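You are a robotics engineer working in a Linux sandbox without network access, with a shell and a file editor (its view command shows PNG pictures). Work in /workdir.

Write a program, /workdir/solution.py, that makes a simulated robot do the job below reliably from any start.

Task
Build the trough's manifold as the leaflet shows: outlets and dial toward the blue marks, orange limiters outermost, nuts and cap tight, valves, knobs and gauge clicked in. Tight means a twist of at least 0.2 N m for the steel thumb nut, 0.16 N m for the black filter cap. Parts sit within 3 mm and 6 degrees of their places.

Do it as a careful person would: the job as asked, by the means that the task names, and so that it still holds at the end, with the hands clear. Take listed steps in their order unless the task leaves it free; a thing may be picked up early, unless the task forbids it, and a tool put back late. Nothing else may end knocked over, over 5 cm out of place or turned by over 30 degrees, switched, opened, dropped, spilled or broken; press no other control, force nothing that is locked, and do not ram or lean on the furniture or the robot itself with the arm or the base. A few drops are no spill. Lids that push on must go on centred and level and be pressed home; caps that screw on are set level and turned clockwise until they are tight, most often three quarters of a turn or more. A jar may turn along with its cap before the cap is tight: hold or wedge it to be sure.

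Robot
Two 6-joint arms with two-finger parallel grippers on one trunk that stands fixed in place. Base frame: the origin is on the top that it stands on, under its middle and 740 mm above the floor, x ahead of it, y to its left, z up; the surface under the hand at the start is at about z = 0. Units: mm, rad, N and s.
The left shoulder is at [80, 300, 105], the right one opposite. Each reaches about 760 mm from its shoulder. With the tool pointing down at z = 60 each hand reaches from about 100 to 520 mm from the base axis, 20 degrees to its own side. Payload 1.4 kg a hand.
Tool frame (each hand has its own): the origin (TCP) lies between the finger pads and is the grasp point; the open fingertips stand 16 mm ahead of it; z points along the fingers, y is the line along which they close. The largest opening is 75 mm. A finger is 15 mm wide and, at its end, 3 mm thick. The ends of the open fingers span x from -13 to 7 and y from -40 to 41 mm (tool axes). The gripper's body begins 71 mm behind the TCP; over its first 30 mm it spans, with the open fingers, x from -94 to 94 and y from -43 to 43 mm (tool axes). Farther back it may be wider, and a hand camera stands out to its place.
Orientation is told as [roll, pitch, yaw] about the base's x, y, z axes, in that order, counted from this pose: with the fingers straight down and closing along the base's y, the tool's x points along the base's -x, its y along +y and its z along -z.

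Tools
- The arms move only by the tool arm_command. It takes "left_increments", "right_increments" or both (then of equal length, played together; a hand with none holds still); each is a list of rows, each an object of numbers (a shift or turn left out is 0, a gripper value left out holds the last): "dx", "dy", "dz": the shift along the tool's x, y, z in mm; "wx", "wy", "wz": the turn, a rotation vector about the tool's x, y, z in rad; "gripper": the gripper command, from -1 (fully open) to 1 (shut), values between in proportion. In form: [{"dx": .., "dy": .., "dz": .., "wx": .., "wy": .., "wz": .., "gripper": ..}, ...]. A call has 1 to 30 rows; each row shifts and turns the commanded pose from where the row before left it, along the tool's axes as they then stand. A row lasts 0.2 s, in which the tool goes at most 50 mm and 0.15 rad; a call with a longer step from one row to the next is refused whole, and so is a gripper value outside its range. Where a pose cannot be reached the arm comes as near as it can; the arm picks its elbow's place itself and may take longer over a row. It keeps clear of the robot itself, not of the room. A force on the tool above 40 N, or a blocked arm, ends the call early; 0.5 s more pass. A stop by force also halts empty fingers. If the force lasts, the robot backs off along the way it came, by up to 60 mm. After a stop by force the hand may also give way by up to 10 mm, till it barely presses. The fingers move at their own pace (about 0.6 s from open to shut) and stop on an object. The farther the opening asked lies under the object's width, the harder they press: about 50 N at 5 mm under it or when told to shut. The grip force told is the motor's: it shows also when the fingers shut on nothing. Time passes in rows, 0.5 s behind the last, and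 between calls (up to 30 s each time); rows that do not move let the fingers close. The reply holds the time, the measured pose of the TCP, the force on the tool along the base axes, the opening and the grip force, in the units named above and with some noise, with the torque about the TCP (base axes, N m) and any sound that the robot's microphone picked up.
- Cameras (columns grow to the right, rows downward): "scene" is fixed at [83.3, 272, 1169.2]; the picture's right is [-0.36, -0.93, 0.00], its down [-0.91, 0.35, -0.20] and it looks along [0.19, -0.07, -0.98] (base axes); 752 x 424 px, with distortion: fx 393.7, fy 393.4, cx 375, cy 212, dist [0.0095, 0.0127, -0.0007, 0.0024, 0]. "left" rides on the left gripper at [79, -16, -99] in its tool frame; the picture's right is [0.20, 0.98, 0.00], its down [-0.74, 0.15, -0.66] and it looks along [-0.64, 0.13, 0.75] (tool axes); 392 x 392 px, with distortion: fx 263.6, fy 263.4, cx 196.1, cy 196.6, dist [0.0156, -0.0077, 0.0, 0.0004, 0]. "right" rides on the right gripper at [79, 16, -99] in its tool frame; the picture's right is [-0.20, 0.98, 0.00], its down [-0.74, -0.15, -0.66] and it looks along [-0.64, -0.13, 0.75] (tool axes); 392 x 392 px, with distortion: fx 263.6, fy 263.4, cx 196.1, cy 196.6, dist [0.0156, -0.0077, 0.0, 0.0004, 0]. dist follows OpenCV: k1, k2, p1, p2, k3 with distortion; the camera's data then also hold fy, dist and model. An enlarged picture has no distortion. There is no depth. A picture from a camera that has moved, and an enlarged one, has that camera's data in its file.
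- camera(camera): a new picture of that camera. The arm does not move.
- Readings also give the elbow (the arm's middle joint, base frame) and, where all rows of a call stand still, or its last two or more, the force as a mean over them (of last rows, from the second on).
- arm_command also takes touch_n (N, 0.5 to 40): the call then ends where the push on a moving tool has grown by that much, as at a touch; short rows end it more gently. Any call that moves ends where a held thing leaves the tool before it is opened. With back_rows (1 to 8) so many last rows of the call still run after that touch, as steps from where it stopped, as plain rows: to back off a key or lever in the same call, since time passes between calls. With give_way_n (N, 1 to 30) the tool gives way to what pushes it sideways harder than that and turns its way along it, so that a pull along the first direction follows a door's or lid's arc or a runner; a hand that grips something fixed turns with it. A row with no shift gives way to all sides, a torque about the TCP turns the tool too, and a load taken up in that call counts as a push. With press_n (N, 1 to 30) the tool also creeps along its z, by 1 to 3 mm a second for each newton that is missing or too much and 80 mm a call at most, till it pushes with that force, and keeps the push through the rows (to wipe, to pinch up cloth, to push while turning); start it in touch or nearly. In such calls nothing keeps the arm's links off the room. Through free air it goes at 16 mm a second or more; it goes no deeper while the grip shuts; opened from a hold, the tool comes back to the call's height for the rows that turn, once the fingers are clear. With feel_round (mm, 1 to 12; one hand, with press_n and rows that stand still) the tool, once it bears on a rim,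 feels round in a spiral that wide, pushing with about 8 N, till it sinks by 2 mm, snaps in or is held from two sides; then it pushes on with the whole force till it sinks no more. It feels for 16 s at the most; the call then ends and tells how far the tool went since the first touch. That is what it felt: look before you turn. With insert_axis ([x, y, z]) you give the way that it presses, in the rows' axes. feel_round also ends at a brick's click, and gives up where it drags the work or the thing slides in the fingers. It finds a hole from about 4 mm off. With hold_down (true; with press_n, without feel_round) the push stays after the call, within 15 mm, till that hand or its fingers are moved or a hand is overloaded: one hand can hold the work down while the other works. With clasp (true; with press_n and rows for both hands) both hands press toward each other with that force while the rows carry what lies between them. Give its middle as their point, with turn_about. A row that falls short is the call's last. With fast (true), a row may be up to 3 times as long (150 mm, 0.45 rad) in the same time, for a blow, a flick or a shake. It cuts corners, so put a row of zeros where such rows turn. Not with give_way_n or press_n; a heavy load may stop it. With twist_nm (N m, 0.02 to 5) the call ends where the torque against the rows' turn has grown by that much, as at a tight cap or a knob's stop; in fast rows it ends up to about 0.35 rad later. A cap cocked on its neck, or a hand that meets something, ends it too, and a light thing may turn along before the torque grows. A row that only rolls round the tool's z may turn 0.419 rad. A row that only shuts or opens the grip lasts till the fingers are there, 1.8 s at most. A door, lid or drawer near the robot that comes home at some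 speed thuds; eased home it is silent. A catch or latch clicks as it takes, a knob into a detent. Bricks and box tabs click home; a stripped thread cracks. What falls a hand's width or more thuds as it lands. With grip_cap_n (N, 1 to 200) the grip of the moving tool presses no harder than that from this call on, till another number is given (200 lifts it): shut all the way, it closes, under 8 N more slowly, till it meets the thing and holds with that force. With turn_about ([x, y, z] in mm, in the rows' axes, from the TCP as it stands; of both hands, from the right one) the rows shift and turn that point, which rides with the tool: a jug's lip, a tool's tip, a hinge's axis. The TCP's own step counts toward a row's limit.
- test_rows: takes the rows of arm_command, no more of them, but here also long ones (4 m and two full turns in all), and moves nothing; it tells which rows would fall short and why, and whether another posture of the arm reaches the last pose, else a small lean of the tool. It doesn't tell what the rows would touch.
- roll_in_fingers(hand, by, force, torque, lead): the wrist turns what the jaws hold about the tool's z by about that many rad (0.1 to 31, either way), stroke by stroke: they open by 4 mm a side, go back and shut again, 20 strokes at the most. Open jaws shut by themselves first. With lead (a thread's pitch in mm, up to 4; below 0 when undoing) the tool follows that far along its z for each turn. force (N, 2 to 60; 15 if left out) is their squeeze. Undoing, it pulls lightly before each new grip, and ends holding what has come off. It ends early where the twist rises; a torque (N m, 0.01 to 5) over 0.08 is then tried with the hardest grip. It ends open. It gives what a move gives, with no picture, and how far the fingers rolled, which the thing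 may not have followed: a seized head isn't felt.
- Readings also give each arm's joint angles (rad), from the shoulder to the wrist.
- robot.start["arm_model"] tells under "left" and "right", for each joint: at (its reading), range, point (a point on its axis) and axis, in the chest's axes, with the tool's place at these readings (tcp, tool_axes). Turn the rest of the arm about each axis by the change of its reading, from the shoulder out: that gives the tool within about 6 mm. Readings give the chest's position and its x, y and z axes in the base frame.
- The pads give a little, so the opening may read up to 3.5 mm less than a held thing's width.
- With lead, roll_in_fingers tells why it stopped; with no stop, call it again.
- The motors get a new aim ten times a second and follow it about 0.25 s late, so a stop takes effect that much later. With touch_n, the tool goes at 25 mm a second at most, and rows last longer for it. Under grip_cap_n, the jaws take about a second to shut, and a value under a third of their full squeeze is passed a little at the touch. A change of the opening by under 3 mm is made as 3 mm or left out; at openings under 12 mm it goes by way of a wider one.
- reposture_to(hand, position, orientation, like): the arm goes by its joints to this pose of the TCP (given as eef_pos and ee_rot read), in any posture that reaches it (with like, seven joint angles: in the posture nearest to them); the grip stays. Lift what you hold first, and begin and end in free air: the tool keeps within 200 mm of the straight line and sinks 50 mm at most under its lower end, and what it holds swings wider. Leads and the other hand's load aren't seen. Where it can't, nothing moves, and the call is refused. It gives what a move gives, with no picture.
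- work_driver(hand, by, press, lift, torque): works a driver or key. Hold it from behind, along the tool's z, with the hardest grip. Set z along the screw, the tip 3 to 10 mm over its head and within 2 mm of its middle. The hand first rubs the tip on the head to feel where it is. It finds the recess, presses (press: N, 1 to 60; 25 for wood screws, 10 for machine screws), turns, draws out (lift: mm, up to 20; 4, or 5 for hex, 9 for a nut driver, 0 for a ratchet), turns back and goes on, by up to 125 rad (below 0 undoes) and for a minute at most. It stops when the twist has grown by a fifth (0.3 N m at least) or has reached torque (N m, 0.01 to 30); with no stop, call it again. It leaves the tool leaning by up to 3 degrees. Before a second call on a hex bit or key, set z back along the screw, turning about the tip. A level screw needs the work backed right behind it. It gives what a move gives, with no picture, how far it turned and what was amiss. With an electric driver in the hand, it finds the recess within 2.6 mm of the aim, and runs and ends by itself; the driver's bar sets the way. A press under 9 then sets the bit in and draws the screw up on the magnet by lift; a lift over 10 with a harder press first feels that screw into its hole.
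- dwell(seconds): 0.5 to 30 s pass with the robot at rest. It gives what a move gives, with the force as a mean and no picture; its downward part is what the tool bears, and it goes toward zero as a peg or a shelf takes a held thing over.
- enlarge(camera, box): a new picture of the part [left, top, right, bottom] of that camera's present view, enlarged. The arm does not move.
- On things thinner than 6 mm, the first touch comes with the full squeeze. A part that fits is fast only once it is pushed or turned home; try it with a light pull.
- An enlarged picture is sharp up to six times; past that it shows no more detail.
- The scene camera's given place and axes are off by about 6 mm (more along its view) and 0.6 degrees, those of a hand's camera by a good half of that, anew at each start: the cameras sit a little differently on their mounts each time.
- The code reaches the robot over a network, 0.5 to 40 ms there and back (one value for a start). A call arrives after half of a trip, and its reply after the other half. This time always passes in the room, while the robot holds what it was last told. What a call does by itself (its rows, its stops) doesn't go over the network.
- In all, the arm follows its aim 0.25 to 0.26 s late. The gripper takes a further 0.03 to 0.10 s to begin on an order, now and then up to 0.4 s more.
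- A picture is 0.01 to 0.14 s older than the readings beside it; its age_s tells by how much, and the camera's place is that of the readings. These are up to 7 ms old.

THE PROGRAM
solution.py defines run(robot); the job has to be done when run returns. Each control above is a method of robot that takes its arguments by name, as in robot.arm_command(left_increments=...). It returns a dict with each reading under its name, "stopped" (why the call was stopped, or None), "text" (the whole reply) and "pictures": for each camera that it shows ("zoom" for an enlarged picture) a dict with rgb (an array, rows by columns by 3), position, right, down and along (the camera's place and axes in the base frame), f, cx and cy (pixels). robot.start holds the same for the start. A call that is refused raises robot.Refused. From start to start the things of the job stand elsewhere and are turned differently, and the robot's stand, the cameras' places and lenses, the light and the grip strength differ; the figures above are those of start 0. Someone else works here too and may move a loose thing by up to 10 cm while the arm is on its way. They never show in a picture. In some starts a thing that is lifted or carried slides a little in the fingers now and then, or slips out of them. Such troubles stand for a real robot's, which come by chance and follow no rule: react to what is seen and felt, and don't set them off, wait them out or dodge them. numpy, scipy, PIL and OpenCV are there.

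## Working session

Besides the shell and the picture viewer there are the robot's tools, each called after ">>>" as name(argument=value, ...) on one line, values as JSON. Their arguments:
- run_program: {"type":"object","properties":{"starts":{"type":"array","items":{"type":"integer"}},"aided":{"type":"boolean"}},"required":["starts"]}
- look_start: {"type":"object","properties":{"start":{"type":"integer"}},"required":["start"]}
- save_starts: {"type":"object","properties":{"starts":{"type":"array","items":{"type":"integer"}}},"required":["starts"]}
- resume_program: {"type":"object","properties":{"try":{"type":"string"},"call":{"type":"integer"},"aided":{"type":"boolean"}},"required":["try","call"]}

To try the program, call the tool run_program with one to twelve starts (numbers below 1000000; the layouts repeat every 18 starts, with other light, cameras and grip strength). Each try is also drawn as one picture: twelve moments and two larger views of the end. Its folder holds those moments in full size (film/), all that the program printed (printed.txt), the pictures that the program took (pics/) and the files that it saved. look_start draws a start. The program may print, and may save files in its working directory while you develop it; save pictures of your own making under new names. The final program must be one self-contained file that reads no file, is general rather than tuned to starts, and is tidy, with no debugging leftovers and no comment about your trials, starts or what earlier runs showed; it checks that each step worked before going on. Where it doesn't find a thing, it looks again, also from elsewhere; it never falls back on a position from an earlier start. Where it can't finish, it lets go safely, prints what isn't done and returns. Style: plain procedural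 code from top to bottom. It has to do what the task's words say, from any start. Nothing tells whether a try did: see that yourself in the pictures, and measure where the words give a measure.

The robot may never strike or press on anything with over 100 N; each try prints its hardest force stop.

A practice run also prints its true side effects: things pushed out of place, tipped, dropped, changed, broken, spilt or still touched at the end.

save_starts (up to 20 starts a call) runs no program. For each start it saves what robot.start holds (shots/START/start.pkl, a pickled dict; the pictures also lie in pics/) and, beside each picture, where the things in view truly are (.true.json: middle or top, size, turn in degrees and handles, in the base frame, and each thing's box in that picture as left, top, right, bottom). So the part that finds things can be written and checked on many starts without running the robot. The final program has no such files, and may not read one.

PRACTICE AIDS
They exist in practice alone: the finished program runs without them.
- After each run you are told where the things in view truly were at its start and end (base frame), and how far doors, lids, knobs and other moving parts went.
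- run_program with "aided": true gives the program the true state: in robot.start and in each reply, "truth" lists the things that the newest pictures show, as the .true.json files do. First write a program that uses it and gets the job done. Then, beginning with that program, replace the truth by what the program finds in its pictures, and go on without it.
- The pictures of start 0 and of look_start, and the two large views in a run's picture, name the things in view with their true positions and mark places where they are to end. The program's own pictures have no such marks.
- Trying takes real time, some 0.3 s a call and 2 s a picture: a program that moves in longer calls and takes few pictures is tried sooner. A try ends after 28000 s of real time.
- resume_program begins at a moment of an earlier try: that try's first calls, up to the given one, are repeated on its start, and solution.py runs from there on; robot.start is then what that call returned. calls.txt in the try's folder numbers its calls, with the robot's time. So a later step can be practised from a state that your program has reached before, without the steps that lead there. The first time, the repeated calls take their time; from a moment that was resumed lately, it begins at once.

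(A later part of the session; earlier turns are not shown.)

```bash
cd /workdir && cat src/p2_move.py
```

```text
# ---------------------------------------------------------------- what the arms must not hit

# Balls that fill a finger: x, z, radius, and the gap they should keep.
FINGER_BALLS = np.array([
    [5.5, 14.5, 1.5, 0], [0, 14.5, 1.5, 0], [-6.5, 14.5, 1.5, 0],
    [4.5, 6, 2.5, 0], [-4, 6, 2.5, 0], [-13, 6, 2.5, 1], [4, -2, 3, 0], [-8, -2, 3, 0], [-19, -2, 3, 1],
    [3, -10, 4, 0], [-11, -10, 4, 0], [-25, -10, 4, 2], [1, -22, 6, 1], [-16, -22, 6, 1], [-33, -22, 6, 2],
    [-1, -36, 8, 2], [-22, -36, 8, 2], [-44, -36, 8, 3], [-3, -52, 10, 3], [-30, -52, 10, 3],
    [-58, -52, 10, 3], [-4, -66, 11, 3], [-74, -60, 10, 3], [-89, -64, 10, 3]])
# Balls round the gripper's body and its camera: x, y toward the camera's side, z, radius.
BODY_BALLS = np.array([
    [-22, 22, -84, 30], [-22, -22, -84, 30], [-68, 22, -84, 30], [-68, -22, -84, 30],
    [-44, 0, -120, 40], [-44, 0, -165, 44], [81, 17, -106, 26], [48, 13, -114, 16], [18, 10, -124, 16]])
COARSE = np.r_[0, 2, 9, 15, 21, 23, 24, 26, 33, 39, 45, 47:55]
PARKED = np.array([0, -0.75, 1.75, 1.4, 0, 0])
LEAFLET_FOOT, LEAFLET_LEAN, LEAFLET_HALF = 210, 0.7, 210


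def hand_balls(arm, width, load):
    """Middles (in the tool's axes) and radii of the hand and of what it carries."""
    x, z, radius, gap = FINGER_BALLS.T
    fingers = [np.stack([x, side * (width / 2 + radius), z, radius + gap], 1) for side in (1, -1)]
    balls = np.vstack(fingers + [BODY_BALLS * [1, -arm.side, 1, 1]] + ([] if load is None else [load]))
    return balls[:, :3], balls[:, 3]


def arm_balls(arm, q, width, load=None):
    """Middles and radii of the hand, its load, the wrist, the forearm and the upper arm."""
    places, axes, p, R = chain(arm, q)
    middles, radii = hand_balls(arm, width, load)
    hand = p[..., None, :] + middles @ np.swapaxes(R, -1, -2)
    wrist = places[..., 4:5, :] - 48 * axes[..., 4:5, :]
    weights = np.array([[0, 0, 1], [0, .25, .75], [0, .5, .5], [0, .75, .25], [0, 1, 0],
                        [.2, .8, 0], [.4, .6, 0], [.6, .4, 0], [.8, .2, 0], [1, 0, 0]])
    links = weights @ places[..., 1:4, :]
    return np.concatenate([hand, wrist, links], -2), np.r_[radii, 44, [50] * 5, 42, 42, 44, 50, 54]


def block(a, b, radius, top):
    """An obstacle: all that lies within radius of the stretch a-b, up to a height."""
    return np.r_[a[:2], b[:2], radius, top]


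def block_gaps(points, blocks):
    """The distance of each point to the nearest block, or 99 if that is less."""
    flat = points.reshape(-1, 3)
    gap = np.full(len(flat), 99.0)
    x, y, z = np.ascontiguousarray(flat.T)
    for ax, ay, bx, by, radius, top in blocks:
        dx, dy = bx - ax, by - ay
        near = np.flatnonzero((z < top + 80) & (abs(x - ax - dx / 2) < abs(dx) / 2 + radius + 80)
                              & (abs(y - ay - dy / 2) < abs(dy) / 2 + radius + 80))
        u, v = x[near] - ax, y[near] - ay
        along = np.clip((u * dx + v * dy) / (dx * dx + dy * dy + 1e-9), 0, 1)
        beside, above = np.hypot(u - along * dx, v - along * dy) - radius, z[near] - top
        outside = np.hypot(np.maximum(beside, 0), np.maximum(above, 0))
        gap[near] = np.minimum(gap[near], outside + np.minimum(np.maximum(beside, above), 0))
    return gap.reshape(points.shape[:-1])


def room_gaps(points):
    """The distance of each point to the bench top, the walls and the leaflet."""
    gap = points[..., 2]
    if world.bench is None:
        return gap
    x, y, z = np.moveaxis((points - world.bench.p) @ world.bench.R, -1, 0)
    before = (LEAFLET_FOOT - 6 + LEAFLET_LEAN * z - x) / np.hypot(1, LEAFLET_LEAN)
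    leaflet = np.maximum(np.maximum(before, abs(y - world.leaflet_y) - LEAFLET_HALF - 5), z - 280)
    return np.minimum(np.minimum(gap, leaflet), np.minimum(570 - y, 400 - x))


def own_gap(arm, q, width):
    """How far the arm keeps from where the robot, going by its motors, would stop it to protect itself."""
    middles, radii = arm_balls(arm.told, motor_angles(arm, q), width)
    other_middles, other_radii = arm_balls(arm.other.told, PARKED, 75)
    some = np.r_[COARSE, -11:0]
    middles, radii, other_middles, other_radii = middles[..., some, :], radii[some], other_middles[some], other_radii[some]
    hand, hand_radii = middles[..., :-11, :], radii[:-11]
    feet = np.minimum(block_gaps(hand, foot_blocks(arm)) - 7, block_gaps(hand, foot_blocks(arm.other)) - 28) - hand_radii
    own = length(hand[..., None, :] - middles[..., None, -5:, :]) - hand_radii[:, None] - radii[-5:] - 3
    other = length(middles[..., :-5, None, :] - other_middles) - radii[:-5, None] - other_radii - 45
    refused = [150 * (abs(q - posture).max(-1) - 0.2) for posture in arm.refused]
    return np.min([feet.min(-1), own.min((-1, -2)), other.min((-1, -2))] + refused, 0)


def clearance(arm, q, width, load=None, skip=()):
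    """The least gap between the arm and anything else, the other arm being parked."""
    middles, radii = arm_balls(arm, q, width, load)
    gaps = np.minimum(room_gaps(middles), block_gaps(middles, obstacles(skip))) - radii
    return np.minimum(gaps[..., :-4].min(-1), own_gap(arm, q, width))


def room_for(arm, p, R, width, load=None, skip=()):
    """Joint angles and clearance for many tool poses; the clearance is -99 where out of reach."""
    q = solve(arm, p, R)
    gap = np.full(len(q), -99.0)
    reached = joint_margin(arm, q) > 0
    if reached.any():
        gap[reached] = clearance(arm, q[reached], width, load, skip)
    return q, gap


# ---------------------------------------------------------------- moving

STICTION = np.array([0.007, 0.016, 0.015, 0.012, 0.009, 0.008])
STIFFNESS = np.array([80, 80, 80, 10, 10, 10]) * 1000.0
SHOULDER_JOINT = np.eye(6)[1]


def take_readings(reply):
    """Keeps what a reply tells of both arms."""
    for arm in world.arms:
        R = Rotation.from_euler("xyz", reply[arm.name + "_ee_rot"]).as_matrix() @ DOWN
        arm.read = solve(arm.told, np.array(reply[arm.name + "_eef_pos"]), R)
        arm.width, arm.squeeze = reply[arm.name + "_grip_width"], reply[arm.name + "_grip_force"]
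        locate(arm)
    world.reply = reply
    world.heard += reply["text"]


def locate(arm):
    """Works out where the hand truly is."""
    arm.q = true_angles(arm, arm.read)
    arm.p, arm.R = tool_pose(arm, arm.q)


def rows_between(arm, a, b, stride):
    """Rows that take the command from the motor angles a to b."""
    (pa, pb), (Ra, Rb) = tool_pose(arm, [a, b])
    count = max(length(pb - pa) / stride, length(turn_vector(Ra.T @ Rb)) / 0.14, abs(b - a).max() / 0.2)
    for count in range(int(count) + 1, 999):
        p, R = tool_pose(arm, np.linspace(a, b, count + 1))
        back = np.swapaxes(R[:-1], 1, 2)
        shifts, turns = apply(back, np.diff(p, axis=0)), turn_vector(back @ R[1:])
        if length(shifts).max() < 49 and length(turns).max() < 0.148:
            return [dict(zip(("dx", "dy", "dz", "wx", "wy", "wz"), map(float, row)))
                    for row in np.hstack([shifts, turns])]


def command(arm, rows, **options):
    """Plays rows and tells whether they ran to their end; if not, the arm goes on from where it stands."""
    take_readings(world.robot.arm_command(**{arm.name + "_increments": rows}, **options))
    if "would meet" in world.reply["text"]:
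        arm.refused.append(arm.q)
    if world.reply["stopped"] or "out of reach" in world.reply["text"]:
        trace("  halted", world.reply["stopped"], [l for l in world.reply["text"].split("\n") if "reach" in l], arm.read.round(2).tolist())
        arm.aim = arm.read.copy()
        return False
    return True


def send(arm, aims, stride=45, opening=None):
    """Leads the motors through the given angles."""
    rows = []
    for aim in aims:
        rows += rows_between(arm, arm.aim, aim, stride)
        arm.aim = np.array(aim)
    if opening is not None:
        rows[0]["gripper"] = float(1 - opening / 37.5)
    calls = -(-len(rows) // 30)
    for i in range(calls):
        some = rows[i * len(rows) // calls:(i + 1) * len(rows) // calls]
        if not command(arm, some):
            raise Trouble(world.reply["stopped"] or "the %s arm fell short" % arm.name)


def set_opening(arm, opening, squeeze=200):
    """Moves the fingers alone."""
    command(arm, [{"gripper": float(1 - opening / 37.5)}], grip_cap_n=squeeze)


def rest(seconds):
    take_readings(world.robot.dwell(seconds=seconds))


def aim_for(arm, q, push=0.0):
    """The command that holds the joints truly at q, bearing the load and pushing down with a force."""
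    places, axes, p, _ = chain(arm, q)
    push = push - (WEIGHTS[arm.held.part.kind] if arm.held else 0)
    return motor_angles(arm, q) + (np.cross(p[..., None, :] - places, -push * Z) * axes).sum(-1) / STIFFNESS


def line_to(arm, p, R=None, step=12):
    """True joint angles along the straight way from the tool's pose to another."""
    vector = np.zeros(3) if R is None else turn_vector(arm.R.T @ R)
    share = np.linspace(0, 1, int(max(length(p - arm.p) / step, length(vector) / 0.13)) + 2)[1:, None]
    return solve(arm, arm.p + share * (p - arm.p), arm.R @ turn(share * vector))


def glide(arm, path, push=0.0, **options):
    """Goes along true joint angles as far as they can be reached, making up for the joints' friction."""
    path = path[:np.cumprod(joint_margin(arm, path) > -0.02).sum()]
    if len(path):
        steps = np.diff(np.vstack([arm.q, path]), axis=0)
        send(arm, aim_for(arm, path, push) + 0.8 * STICTION * np.tanh(steps / 0.003), **options)


def way_is_clear(arm, stations, width, load, margin):
    """Whether the joints can run from station to station with a margin; near the ends it may be smaller."""
    q = np.vstack([np.linspace(a, b, int(abs(b - a).max() / 0.05) + 2)
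                   for a, b in zip(stations, stations[1:])])
    margins = joint_margin(arm, q)
    if margins.min() < min(margins[0], 0) - 0.03:
        return False
    gap = clearance(arm, q, width, load)
    run = np.r_[0, np.cumsum(length(np.diff(tool_pose(arm, q)[0], axis=0)))]
    needed = np.minimum(gap[0] + run * margin / 150, gap[-1] + (run[-1] - run) * margin / 150) - 3
    return bool((gap > np.minimum(needed, margin)).all())


def travel(arm, goal, opening=None):
    """Takes the arm through free air to the true joint angles goal."""
    if joint_margin(arm, goal) < -0.03:
        raise Trouble("a pose is out of reach")
    if goal is not PARKED and world.bench is not None:
        park(arm.other)
    start, load = arm.q, load_balls(arm)
    width = max(arm.width, opening or 0)

    def raised(q, lift):
        return q - SHOULDER_JOINT * lift / max(length(tool_pose(arm, q)[0][:2] - arm.base[:2]), 200)

    def drawn_in(q):
        return np.r_[q[0], PARKED[1:4], q[4:] * [0.3, 1]]

    ways = [[start, goal]]
    ways += [[start, raised(start, a), raised(goal, b), goal]
             for a, b in ((30, 30), (70, 30), (30, 70), (80, 80), (130, 130), (190, 190))]
    ways += [[start, raised(start, a), drawn_in(start), drawn_in(goal), raised(goal, b), goal]
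             for a in (70, 0) for b in (70, 0)]
    for _ in range(60):
        middle = np.clip((start + goal) / 2 + world.random.normal(0, 0.45, 6), LOW + 0.1, HIGH - 0.1)
        lifts = world.random.uniform(0, 110, 2)
        ways.append([start, raised(start, lifts[0]), middle, raised(goal, lifts[1]), goal])
    for margin in (22, 12, 5):
        for way in ways:
            if way_is_clear(arm, way, width, load, margin):
                return send(arm, aim_for(arm, np.array(way[1:])), opening=opening)
    raise Trouble("no free way for the %s arm" % arm.name)


def park(arm):
    """Draws the arm in, high over its own base."""
    if abs(arm.q - PARKED).max() > 0.2:
        travel(arm, PARKED)


def settle(arm, q):
    """Goes to the true angles q with a dying shake that frees the joints from their friction.

    Where they then come to rest also tells where the command really is.
    """
    aim = aim_for(arm, q)
    swings = np.linspace(1.7, 0.3, 10) * (-1.0) ** np.arange(10)
    send(arm, [aim], stride=14)
    send(arm, [aim + s * STICTION * [1, 1, -1, 1, 1, 1] for s in swings] + [aim])
    arm.aim = aim + 0.7 * (arm.q - q)
    trace("  settled", arm.p - tool_pose(arm, q)[0], ((arm.q - q) * 1000).round())


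def reach_of(arm, q):
    """How far the tool goes down for one rad of the shoulder."""
    places, axes, p, _ = chain(arm, q)
    return -np.cross(axes[..., 1, :], p - places[..., 1, :])[..., 2]


def over(arm, q, height):
    """The angles so much higher up: straight up where the arm can, else by the shoulder alone."""
    p, R = tool_pose(arm, q)
    straight = solve(arm, p + height * Z, R)
    swung = q - SHOULDER_JOINT * (height / np.maximum(reach_of(arm, q), 60))[..., None]
    can = (joint_margin(arm, straight) > 0.02) & (straight[..., 2] > 0.6)
    can &= own_gap(arm, np.where(can[..., None], straight, q), 45) > 4
    return np.where(can[..., None], straight, swung)


def poise(arm, p, R, height, within):
    """Comes to rest so high over a pose that the shoulder alone can take the hand down to it."""
    q = solve(arm, p, R)
    if joint_margin(arm, q) < -0.01:
        raise Trouble("a pose is out of reach")
    for attempt in range(4):
        lowered = tool_pose(arm, arm.q + SHOULDER_JOINT * (arm.p[2] - p[2]) / reach_of(arm, q))
        miss = length((lowered[0] - p)[:2]) + 100 * abs(turn_vector(lowered[1] @ R.T)[2])
        if miss < within * (1 + attempt / 4) and abs(arm.p[2] - p[2] - height) < 4:
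            return
        settle(arm, q - SHOULDER_JOINT * height / reach_of(arm, q))


def sink(arm, height, tries=3):
    """Lowers the tool to a height by the shoulder alone. Returns how far above it the tool ends."""
    for attempt in range(tries):
        left = arm.p[2] - height
        if left > 0.7:
            aim = arm.aim + SHOULDER_JOINT * left / reach_of(arm, arm.q)
            aim[1] += 0 if attempt else aim_for(arm, arm.q)[1] - arm.aim[1] + 0.8 * STICTION[1]
            send(arm, [aim], stride=5)
    return arm.p[2] - height


def rise(arm, height):
    way = over(arm, arm.q, height) - arm.q
    glide(arm, arm.q + way * [[0.1], [0.4], [1]], stride=20)


def push_down(arm, q, force):
    """Presses down, or pulls up, with a force on what the hand touches at the true angles q."""
    aim = aim_for(arm, q, force)
    send(arm, [aim + 0.8 * STICTION * np.tanh((aim - aim_for(arm, q)) / STICTION)], stride=10)
```

```bash
cd /workdir && cat src/p3_see.py src/p4_parts.py src/p5_setup.py
```

```text
# ---------------------------------------------------------------- shapes

def lathe(colour, corners, marks=(), hidden=(), place=(0, 0, 0), axes=np.eye(3), bore=0):
    """A round piece, from its corners as (height, radius).

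    Each corner shows as a circle, but for those numbered in hidden; marks are further circles.
    """
    rings = [corner for i, corner in enumerate(corners) if i not in hidden] + list(marks)
    z, r = np.array(corners, float).T
    return Record(colour=colour, z=z, r=r, rings=np.array(rings, float).reshape(-1, 2), bore=bore,
                  p=np.array(place, float), R=axes)


def shape(pieces, lines=(), boxes=()):
    """Round pieces, straight edges (pairs of points) and solid boxes (pairs of corners)."""
    return Record(pieces=pieces, lines=np.array(lines, float).reshape(-1, 2, 3),
                  boxes=np.array(boxes, float).reshape(-1, 2, 3))


def joined(placed, reach=np.inf):
    """One shape from several placed ones, without the pieces that lie out of reach of its origin."""
    pieces = [Record(**dict(vars(piece), p=p + R @ piece.p, R=R @ piece.R))
              for form, p, R in placed for piece in form.pieces]
    return shape([piece for piece in pieces if length(piece.p[:2]) < reach],
                 np.vstack([p + form.lines @ R.T for form, p, R in placed]),
                 np.vstack([p + form.boxes for form, p, _ in placed]))


def is_inside(form, points, depth=0.25):
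    inside = np.zeros(points.shape[:-1], bool)
    for piece in form.pieces:
        x, y, z = np.moveaxis((points - piece.p) @ piece.R, -1, 0)
        out = x * x + y * y
        near = (out < (piece.r.max() - depth) ** 2) & (out >= piece.bore ** 2)
        radius = np.minimum(np.interp(z[near] - depth, piece.z, piece.r, 0, 0),
                            np.interp(z[near] + depth, piece.z, piece.r, 0, 0))
        inside[near] |= np.sqrt(out[near]) < radius - depth
    for low, high in form.boxes:
        inside |= ((points > low + depth) & (points < high - depth)).all(-1)
    return inside


def in_fingers(points, width, margin):
    """Whether points, given in the tool's axes, lie in a finger."""
    x, z, out = points[..., 0], points[..., 2], abs(points[..., 1]) - width / 2
    thick = np.interp(z, [-75, -52, -9, 16], [24, 22, 8, 3])
    back = np.interp(z, [-56, -42, 16], [-96, -60, -8])
    return ((z < 16 + margin) & (z > -75) & (x < 7 + margin) & (x > back - margin)
            & (out > -margin) & (out < thick + margin))


def edges_of(form, eye, spacing):
    """Points on the edges of a shape as seen from eye, with the edges' directions."""
    points, directions = [], []
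    stretches = list(form.lines)
    for piece in form.pieces:
        for z, r in piece.rings:
            count = int(np.clip(2 * np.pi * r / spacing, 12, 72))
            frames = piece.R @ rot(2, np.arange(count) * 2 * np.pi / count)
            points.append(piece.p + frames @ [r, 0, z])
            directions.append(frames[:, :, 1])
        local = (eye - piece.p) @ piece.R
        for z0, z1, r0, r1 in zip(piece.z, piece.z[1:], piece.r, piece.r[1:]):
            if z1 - z0 > 2.5 and r0 == r1 and length(local[:2]) > 1.5 * r0:
                for side in (1, -1):
                    frame = piece.R @ rot(2, heading(local) + side * np.arccos(r0 / length(local[:2])))
                    stretches.append([piece.p + frame @ [r0, 0, z0], piece.p + frame @ [r0, 0, z1]])
    for a, b in stretches:
        count = int(np.clip(length(b - a) / spacing, 2, 60))
        points.append(a + (np.arange(count)[:, None] + 0.5) / count * (b - a))
        directions.append(np.tile(unit(b - a), (count, 1)))
    return np.vstack(points), np.vstack(directions)


# ---------------------------------------------------------------- pictures

def camera_pose(arm, q, errors=None):
    """The true pose of a hand's camera when the motors read q."""
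    foot, errors = (arm, arm.errors) if errors is None else (footing(arm, errors), errors)
    p, R = tool_pose(foot, true_angles(arm, q, errors))
    return p + R @ (arm.mount_p + errors[12:15]), R @ turn(errors[15:18]) @ arm.mount_R


def picture_axes(picture):
    left, _, right = np.linalg.svd(np.array([picture["right"], picture["down"], picture["along"]]).T)
    return left @ right


def slopes_of(rgb, blur):
    smooth = cv2.GaussianBlur(np.log(rgb.astype(np.float32) + 25), (0, 0), blur)
    return [cv2.Sobel(smooth, cv2.CV_32F, 1 - k, k, ksize=3) / 8 for k in (0, 1)]


def hues_of(rgb):
    """Redness and blueness against green, and brightness, on a log scale."""
    red, green, blue = np.moveaxis(np.log(rgb.astype(np.float32) + 8), -1, 0)
    return np.stack([red - green, blue - green, green], -1)


def learn_wood(view):
    """Notes the bench top's colour in this camera; all other colours are judged against it."""
    hues = hues_of(view.rgb[::4, ::4]).reshape(-1, 3)
    view.arm.wood_pixels.append(hues[(abs(hues[:, :2] - [0.23, -0.48]) < [0.17, 0.27]).all(1)])
    pixels = np.vstack(view.arm.wood_pixels)
    if len(pixels) > 500:
        view.arm.wood = np.median(pixels, 0)


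def colours_of(arm, rgb):
    """For each colour, how well each pixel has it, from 0 to 1."""
    red, blue, light = np.moveaxis(hues_of(rgb) - np.float32(arm.wood), -1, 0)

    def ramp(value, none, full):
        return np.clip((value - none) / (full - none), 0, 1)

    sky = ramp(blue - red, 0.8, 1.05) * ramp(red, -0.25, -0.35) * ramp(blue, 0.3, 0.45)
    grey = ramp(blue, 0.12, 0.28) * ramp(red, 0.08, -0.02) * ramp(red, -0.65, -0.5) * (1 - sky)
    maps = {"blue": sky,
            "green": ramp(red, -0.35, -0.55) * ramp(blue, 0.3, 0.18),
            "orange": ramp(red, 0.22, 0.36) * ramp(blue, -0.85, -0.65) * ramp(light, -1.5, -1.2),
            "brass": ramp(blue, -0.25, -0.55) * ramp(red, 0.7, 0.5) * ramp(red, -0.4, -0.3),
            "white": grey * ramp(light, -0.6, -0.1), "black": grey * ramp(light, -0.45, -0.8), "grey": grey}
    maps.update(bright=np.maximum(maps["green"], maps["orange"]), hole=ramp(light, -1.2, -1.8))
    return maps


def view_of(arm, picture):
    """A picture without distortion, with the true pose of its camera."""
    rgb, f = picture["rgb"], picture["f"]
    if picture.get("dist") is not None:
        ideal = np.array([[f, 0, picture["cx"]], [0, f, picture["cy"]], [0, 0, 1]])
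        rgb = cv2.undistort(rgb, ideal, np.array(picture["dist"], float))
    R = picture_axes(picture) @ arm.mount_R.T
    view = Record(arm=arm, rgb=rgb, f=f, centre=np.array([picture["cx"], picture["cy"]]) - 0.5,
                  read=solve(arm.told, np.array(picture["position"]) - R @ arm.mount_p, R), width=arm.width)
    view.slope, view.small, view.range = slopes_of(rgb, 1.0), {}, 300
    place_view(view)
    return view


def place_view(view):
    view.p, view.R = camera_pose(view.arm, view.read)
    view.tool_p, view.tool_R = tool_pose(view.arm, true_angles(view.arm, view.read))


def photo(arm):
    view = view_of(arm, world.robot.camera(camera=arm.name)["pictures"][arm.name])
    learn_wood(view)
    return view


def close_up(arm, point, radius):
    """An enlarged picture of what lies within radius of a point."""
    p, R = camera_pose(arm, arm.read)
    local = (point - p) @ R
    half = float(np.clip(arm.f * radius * length(local) / local[2] ** 2, 30, 190))
    u, v = np.clip(arm.centre + arm.f * local[:2] / local[2], half, 392 - half).tolist()
    reply = world.robot.enlarge(camera=arm.name, box=[u - half, v - half, u + half, v + half])
    view = view_of(arm, reply["pictures"]["zoom"])
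    view.range = length(local)
    return view


def project(view, points):
    local = (points - view.p) @ view.R
    return view.centre + view.f * local[..., :2] / np.maximum(local[..., 2:], 1)


def in_picture(view, pixels, border=3):
    return ((pixels > border) & (pixels < np.array(view.rgb.shape[1::-1]) - 1 - border)).all(-1)


def behind_fingers(view, points, margin=1.5):
    """Whether a finger stands between the camera and these points."""
    eye, local = (view.p - view.tool_p) @ view.tool_R, (points - view.tool_p) @ view.tool_R
    reach = np.minimum(length(local - eye) - 2 * margin - 1, 200)[..., None, None]
    rays = eye + unit(local - eye)[..., None, :] * (60 + (reach - 60) * np.linspace(0, 1, 48)[:, None])
    seen = (points - view.p) @ view.R
    return in_fingers(rays, view.width, margin).any(-1) | (seen[..., 1] > 0.35 * seen[..., 2])


def sample(image, pixels):
    pixels = pixels.astype(np.float32)
    return cv2.remap(image, pixels[..., 0], pixels[..., 1], cv2.INTER_LINEAR,
                     borderMode=cv2.BORDER_REPLICATE)


# ---------------------------------------------------------------- fitting shapes to pictures

def outline(view, form, p, R, covers=(), spacing=9):
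    """The edges of a placed shape that a view should show: points, pixels and normals."""
    points, directions = edges_of(form, (view.p - p) @ R, spacing * view.range / view.f)
    points, directions = p + points @ R.T, directions @ R.T
    shown = in_picture(view, project(view, points))
    shown[shown] = ~behind_fingers(view, points[shown])
    screens = [(form, p, R, np.geomspace(0.6, 60, 26), 0.25)]
    screens += [(*cover, np.arange(1, 110, 2.0), -0.5) for cover in covers]
    for screen, screen_p, screen_R, steps, depth in screens:
        rays = points[shown, None] + unit(view.p - points[shown])[:, None] * steps[:, None]
        shown[shown] = ~is_inside(screen, (rays - screen_p) @ screen_R, depth).any(1)
    points, pixels = points[shown], project(view, points[shown])
    tangents = unit(project(view, points + 0.01 * directions[shown]) - pixels)
    return points, pixels, tangents[:, ::-1] * [1, -1]


def patches(view, form, p, R):
    """Pixels well within each round piece of a placed shape, with the piece's colour."""
    found = []
    for piece in form.pieces:
        z = np.interp([0.1, 0.5, 0.9], [0, 1], piece.z[[0, -1]])
        rings = np.c_[0.8 * np.interp(z, piece.z, piece.r), 0 * z, z]
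        points = piece.p + apply(rot(2, np.arange(8) * np.pi / 4)[:, None], rings).reshape(-1, 3) @ piece.R.T
        rays = points[:, None] + unit((view.p - p) @ R - points)[:, None] * np.arange(2, 50, 3)[:, None]
        points = points[~is_inside(shape([other for other in form.pieces if other is not piece]), rays).any(1)]
        points = p + points @ R.T
        pixels = project(view, points[~behind_fingers(view, points)])
        found.append((piece.colour, pixels[in_picture(view, pixels)]))
    return found


def edges_near(view, pixels, normals, reach):
    """Along each pixel's normal: where edges lie that run its way, and how clear they are."""
    steps = np.arange(-int(reach) - 2, int(reach) + 3)
    probes = pixels[:, None] + steps[:, None] * normals[:, None]
    gx, gy = (sample(slope, probes) for slope in view.slope)
    nx, ny = normals.T[:, :, None, None]
    across, along = length(gx * nx + gy * ny), length(gx * ny - gy * nx)
    before, here, after = across[:, :-2], across[:, 1:-1], across[:, 2:]
    peaks = (here >= before) & (here > after) & (here > 0.015) & (here > 1.8 * along[:, 1:-1])
    places = steps[1:-1] + peaks * 0.5 * (before - after) / np.minimum(before - 2 * here + after, -1e-9)
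    return places, peaks * here / (here + 0.03)


def small_maps(view, shrink):
    """A shrunk view: how strongly edges run in each of eight directions, and its colours."""
    if shrink not in view.small:
        rgb = cv2.resize(view.rgb, None, fx=1 / shrink, fy=1 / shrink, interpolation=cv2.INTER_AREA)
        gx, gy = slopes_of(rgb, 0.6)
        xx, xy, yy = (gx * gx).sum(2), (gx * gy).sum(2), (gy * gy).sum(2)
        strength = np.sqrt(xx + yy)
        ridge = np.maximum(strength - 0.8 * cv2.GaussianBlur(strength, (0, 0), 2), 0)
        ridge = ridge ** 2 / (ridge ** 2 + 0.03 ** 2)
        double_angle = np.arctan2(2 * xy, xx - yy)
        maps = colours_of(view.arm, rgb)
        for k in range(8):
            fitting = ridge * np.maximum(np.cos(double_angle - k * np.pi / 4), 0) ** 2
            fitting = cv2.GaussianBlur(fitting.astype(np.float32), (0, 0), 0.8)
            maps[k] = 1.5 * fitting - 0.7 * cv2.blur(fitting, (15, 15))
        view.small[shrink] = maps
    return view.small[shrink]


def slide_search(view, form, p, R, within, covers=(), grain=0.6):
    """Slides a shape over the picture by up to within mm; returns the best score and its place."""
    pixel_size = min((p - view.p) @ view.R[:, 2], view.range) / view.f
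    shrink = int(np.clip(round(grain / pixel_size), 1, 8))
    _, pixels, normals = outline(view, form, p, R, covers, 3 * shrink)
    if len(pixels) < 12:
        return 0.0, p
    directions = np.rint(heading(normals) * 8 / np.pi).astype(int) % 8
    groups = [(k, pixels[directions == k], 1 / (len(pixels) + 10)) for k in range(8)]
    coloured = patches(view, form, p, R)
    groups += [(colour, some, 0.4 / (sum(len(group) for _, group in coloured) + 4)) for colour, some in coloured]
    n = int(min(within / pixel_size / shrink, 90)) + 1
    maps, total = small_maps(view, shrink), np.zeros((2 * n + 1, 2 * n + 1), np.float32)
    for key, some, weight in groups:
        padded = np.pad(maps[key] * np.float32(weight), ((n, n + 1), (n, n + 1)))
        for u, v in ((some + 0.5) / shrink).astype(int):
            total += padded[v:v + 2 * n + 1, u:u + 2 * n + 1]
    v, u = np.unravel_index(total.argmax(), total.shape)
    return total[v, u], p + view.R[:, :2] @ [u - n, v - n] * shrink * pixel_size


def refine(views, form, p, R, prior, spread, covers=(), slack=1.0):
    """Draws a shape's outline onto the edges in the views, from up to about slack mm off.

    prior is the expected pose; spread tells how far the shape may be off it in x, y, z and in its turn.
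    Returns the pose, its certainty, and the share and the number of outline points that were met.
    """
    stiffness = np.diag(1 / np.square(spread))
    pixel_size = views[0].range / views[0].f
    for blur in np.geomspace(np.clip(slack / pixel_size, 2, 12), 1, 6):
        slopes, places, clearness, counts = [], [], [], []
        for view in views:
            points, pixels, normals = outline(view, form, p, R, covers, max(7, 2 * blur))
            if len(points):
                local = (points - view.p) @ view.R
                inward = -(normals * local[:, :2]).sum(1) / local[:, 2]
                pull = np.c_[normals, inward] * view.f / local[:, 2:] @ view.R.T
                slopes.append(np.c_[pull, np.cross(points - p, pull)])
                near = edges_near(view, pixels, normals, 2.5 * blur)
                places.append(near[0])
                clearness.append(near[1])
                crowded = (length(pixels[:, None] - pixels) < 6) & (abs(normals @ normals.T) > 0.8)
                counts.append(1 / crowded.sum(1))
        if sum(map(len, slopes)) < 10:
            return Record(p=p, R=R, share=0.0, count=0, certainty=np.zeros((6, 6)))
        slopes, places, clearness = np.vstack(slopes), np.vstack(places), np.vstack(clearness)
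        counts = np.concatenate(counts)
        off, step = np.r_[prior[0] - p, turn_vector(prior[1] @ R.T)], np.zeros(6)
        for _ in range(8):
            weights = clearness * np.exp(-0.5 * np.square((places - (slopes @ step)[:, None]) / blur))
            weights *= (counts / blur ** 2 / (weights.sum(1) + 0.25))[:, None]
            certainty = slopes.T * weights.sum(1) @ slopes
            step = np.linalg.solve(certainty + stiffness, slopes.T @ (weights * places).sum(1) + stiffness @ off)
        p, R = p + step[:3], turn(step[3:]) @ R
    met = counts[((abs(places - (slopes @ step)[:, None]) < 1.4) & (clearness > 0)).any(1)].sum()
    return Record(p=p, R=R, share=met / (counts.sum() + 5), count=met, certainty=certainty)


def colour_share(view, form, p, R):
    """How much of a placed shape has its colours in the view."""
    maps = small_maps(view, 2)
    values = [sample(maps[colour], (some[None] + 0.5) / 2 - 0.5)[0]
              for colour, some in patches(view, form, p, R) if len(some)]
    return float(np.concatenate(values).mean()) if values else 0.0


def find_shape(view, form, poses, within, spread, covers=(), tries=3):
    """The best fit of a shape within so many mm of any of the given poses."""
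    slid = sorted((slide_search(view, form, p, R, within, covers) + (p, R) for p, R in poses),
                  key=lambda found: -found[0])
    fits = [refine([view], form, start, R, (p, R), spread, covers, slack)
            for score, start, p, R in slid[:tries] if score > 0.7 * slid[0][0] or score == slid[0][0]
            for slack in (1.2, 0.6)]
    best = max(fits, key=lambda fit: fit.share)
    best.colour = colour_share(view, form, best.p, best.R)
    return best


# ---------------------------------------------------------------- the parts

def rectangle(x, y, z, dx, dy):
    corners = [(x - dx, y - dy, z), (x + dx, y - dy, z), (x + dx, y + dy, z), (x - dx, y + dy, z)]
    return list(zip(corners, corners[1:] + corners[:1]))


SHAPES = {
    "limiter": shape([lathe("bright", [(0, 7.85), (16.2, 7.85), (17.8, 6.6)], [(17.8, 2.9), (8.9, 7.85)])]),
    "knob": shape([lathe("blue", [(0, 17.5), (12.65, 17.5), (15, 15.55)], [(15, 7.06)])]),
    "cap": shape([lathe("black", [(0, 18.5), (25.7, 18.5), (28, 16.55)])]),
    "filter": shape([lathe("grey", [(0, 8.2), (1.2, 9.5), (5.5, 9.5), (35, 9.5)], hidden=[0, 3]),
                     lathe("white", [(35, 9.55), (38.3, 9.55), (40, 8.05)])]),
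    "valve": shape([lathe("white", [(0, 6.5), (1.5, 8), (9, 8), (9, 12), (21.5, 12), (23, 10.5)], [(4.5, 8)]),
                    lathe("brass", [(23, 6.8), (26.7, 6.8), (26.7, 3.9), (35.7, 3.9), (37, 2.6)])]),
    "nut": shape([lathe("grey", [(0, 7.5), (22, 7.5), (22, 12.5), (32, 12.5), (33, 11.5)], [(33, 3.3), (0, 4.5)])]),
    "gauge": shape([lathe("brass", [(0, 6.45), (1.3, 7.95), (9.3, 7.95), (9.3, 10.95), (14.5, 10.95), (14.5, 5.9),
                                    (22, 5.9)], hidden=[6]),
                    lathe("black", [(-10.6, 18.07), (-8.4, 20), (8.7, 20), (10.8, 18.07)],
                          place=(0, 0, 42), axes=rot(1, np.pi / 2))]),
}
SIZES = {"limiter": (18, 8), "knob": (15, 17.5), "cap": (28, 18.5), "filter": (40, 9.5),
         "valve": (37, 12), "nut": (33, 12.5), "gauge": (62, 20), "pipe": (54, 0)}
WEIGHTS = {"limiter": 0, "knob": 0.1, "cap": 0.1, "filter": 0.1, "valve": 0.2, "nut": 0.6, "gauge": 0.6, "pipe": 6}
# How each kind can rest, the usual way first: its tilt in degrees and the height of its middle.
RESTING = {"limiter": [(0, 9), (90, 8), (180, 9)], "knob": [(0, 7.5), (90, 17.5), (180, 7.5)],
           "cap": [(0, 14), (90, 18.5), (180, 14)], "filter": [(0, 20), (90, 9.5), (180, 20)],
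           "valve": [(90, 12), (76, 14), (62, 15), (108, 13), (0, 18.5)],
           "nut": [(77, 11), (90, 12.5), (0, 16.5), (180, 16.5)], "gauge": [(90, 11)], "pipe": [(0, 27)]}
FILTER_Y, GAUGE_Y, OUTLET_Y, LUG_Y = 118, 66.6, [16.5, -29.5, -75.5, -121.5], [175, -175]
RIM, BOARD_TOP, HOLDER_TOP = 54, 12, 16
# The two holder blocks beside the board: x, y and half their length.
HOLDERS = [(110, 303, 27.3), (80, -345, 100)]
# The things of the next workplace, to the right: stretches with their radius and height.
NEIGHBOURS = [((5, -540), (155, -540), 14, 103), ((5, -540), (5, -710), 14, 103), ((155, -540), (155, -710), 14, 103),
              ((80, -620), (80, -1200), 90, 103), ((38, -575), (50, -632), 32, 114), ((-85, -670), (-85, -1200), 45, 45)]


def pipe_shape():
    pieces = [lathe("brass", [(26, 14.2), (53, 14.1)], [(53, 12.35), (51.4, 11)], [0], (0, FILTER_Y, 0), bore=12.3)]
    pieces += [lathe("brass", [(26, 12.3), (RIM, 12.3)], [(RIM, 9.9), (52.4, 8.5)], [0], (0, y, 0), bore=9.9)
               for y in [GAUGE_Y] + OUTLET_Y]
    pieces += [lathe("brass", [(0, 10.8), (4.3, 10.8)], [(4.3, 3.9)], [0], (0, y, 0)) for y in LUG_Y]
    for colour, corners in (("brass", [(13, 8.9), (30.2, 8.9)]), ("blue", [(30.2, 7.9), (34.9, 7.9)])):
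        pieces += [lathe(colour, corners, [], [0], (0, y, 13), rot(1, -np.pi / 2)) for y in OUTLET_Y]
    straps = [((x, side * 143, 4.3), (x, side * 168, 4.3)) for x in (8.9, -8.9) for side in (1, -1)]
    return shape(pieces, straps, [[(-13, -141, 0), (13, 141, 26)], [(-8, -170, 0), (8, 170, 5.5)]])


def board_shape():
    studs = [lathe("grey", [(0, 3), (22.3, 3), (23.8, 2.05)], [], [1], (0, y, 0)) for y in LUG_Y]
    marks = [line for y in OUTLET_Y for line in rectangle(-48.4, y - 0.4, 0.2, 8.2, 12.2)]
    return shape(studs, rectangle(-8.2, 0, -0.5, 52.1, 199.8) + marks)


SHAPES.update(pipe=pipe_shape(), board=board_shape())


# ---------------------------------------------------------------- what is known of the bench

def make_arm(start, name):
    side = 1 if name == "left" else -1
    picture = start["pictures"][name]
    p = np.array(start[name + "_eef_pos"])
    R = Rotation.from_euler("xyz", start[name + "_ee_rot"]).as_matrix() @ DOWN
    told = Record(side=side, base=np.array([60.0, 300 * side, 0]), tilt=np.eye(3))
    arm = Record(name=name, side=side, told=told, first=solve(told, p, R),
                 mount_p=np.array([79, -16.4 * side, -99.25]), mount_R=R.T @ picture_axes(picture),
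                 f=picture["f"], centre=np.array([picture["cx"], picture["cy"]]),
                 aim=solve(told, p, R), held=None, refused=[], wood=np.array([0.2, -0.38, 4.8]), wood_pixels=[])
    set_errors(arm, ERROR_MEAN)
    return arm


def set_up(robot):
    world.__dict__.clear()
    world.robot, world.random, world.heard, world.unrest = robot, np.random.default_rng(1), "", 0
    world.bench, world.board, world.pipe = None, None, None
    world.parts, world.sightings, world.photos = [], [], []
    world.arms = left, right = make_arm(robot.start, "left"), make_arm(robot.start, "right")
    left.other, right.other = right, left
    take_readings(robot.start)


def on_board(x, y, z=0.0):
    """A point given from the middle between the two studs, on the board's top."""
    return world.board.p + world.board.R @ [x, y, z]


def foot_blocks(arm):
    return blocks_at(Record(p=arm.told.base, R=np.eye(3)), flat_box(0, 0, 35, 103, 62))


def obstacles(skip=()):
    """Blocks for the robot's own feet, the fixed things on the bench and the parts."""
    blocks = [block((0, 0), (0, 0), 56, 100), block((0, 0), (-10, 0), 44, 900)]
    for arm in world.arms:
        blocks += foot_blocks(arm) + [block(arm.told.base, arm.told.base, 46, 150)]
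    if world.bench is not None:
        blocks += slabs() + [block(on_board(0, y), on_board(0, y), 3, BOARD_TOP + 24) for y in LUG_Y]
        blocks += blocks_at(world.bench, NEIGHBOURS)
    for part in world.parts:
        if part.p is not None and not any(part is other for other in skip):
            blocks += part_blocks(part)
    return blocks


def blocks_at(pose, stretches):
    """Blocks from stretches (a, b, radius, top) that are given in the axes of a pose."""
    return [block(pose.p + pose.R[:, :2] @ a, pose.p + pose.R[:, :2] @ b, radius, pose.p[2] + top)
            for a, b, radius, top in stretches]


def flat_box(x, y, half_x, half_y, top):
    """Stretches that fill a box and its corners."""
    return [((x + side, y - half_y + radius), (x + side, y + half_y - radius), radius, top)
            for side, radius in ((0, half_x), (0.7 * half_x, 0.3 * half_x), (-0.7 * half_x, 0.3 * half_x))]


def slabs():
    """Blocks for the board and the holders."""
    holders = [stretch for x, y, half in HOLDERS for stretch in flat_box(x, y, 25, half, HOLDER_TOP)]
    return blocks_at(world.board, flat_box(-8, 0, 52.5, 200, 0)) + blocks_at(world.bench, holders)


def ground_under(point):
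    return max([b[5] for b in slabs() if block_gaps(point * [1, 1, 0], [b]) < 0], default=0)


def part_blocks(part):
    if part.kind == "pipe":
        stretches = [((0, y), (0, y), 12.5, RIM) for y in [GAUGE_Y] + OUTLET_Y]
        stretches += [((0, FILTER_Y), (0, FILTER_Y), 15, RIM), ((0, FILTER_Y), (20, FILTER_Y), 12, 24),
                      ((0, -132), (0, 132), 14, 26), ((0, -175), (0, 175), 11, 4), ((-20, -118), (-20, 13), 16, 22)]
        return blocks_at(part, stretches)
    tall, radius = SIZES[part.kind]
    axis = part.R[:, 2]
    inset = min(radius * (1 - abs(axis[2])) * 0.8, tall / 2)
    a, b = part.p + axis * inset, part.p + axis * (tall - inset)
    return [block(a, b, radius, max(a[2], b[2]) + min(radius, 12.5) * length(axis[:2]))]


def part_balls(kind):
    """Balls round a part, in its own axes."""
    if kind == "pipe":
        return np.array([[0, y, z, 20] for y in range(-170, 171, 34) for z in (16, 38) if z < 20 or abs(y) < 140]
                        + [[-24, y, 13, 13] for y in OUTLET_Y], float)
    tall, radius = SIZES[kind]
    return np.array([[0, 0, z, radius] for z in (min(radius, tall / 2), max(tall - radius, tall / 2))], float)


def load_balls(arm):
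    """Balls round what a hand holds, in the tool's axes."""
    if arm.held is not None:
        balls = part_balls(arm.held.part.kind)
        return np.c_[arm.held.p + balls[:, :3] @ arm.held.R.T, balls[:, 3]]
```

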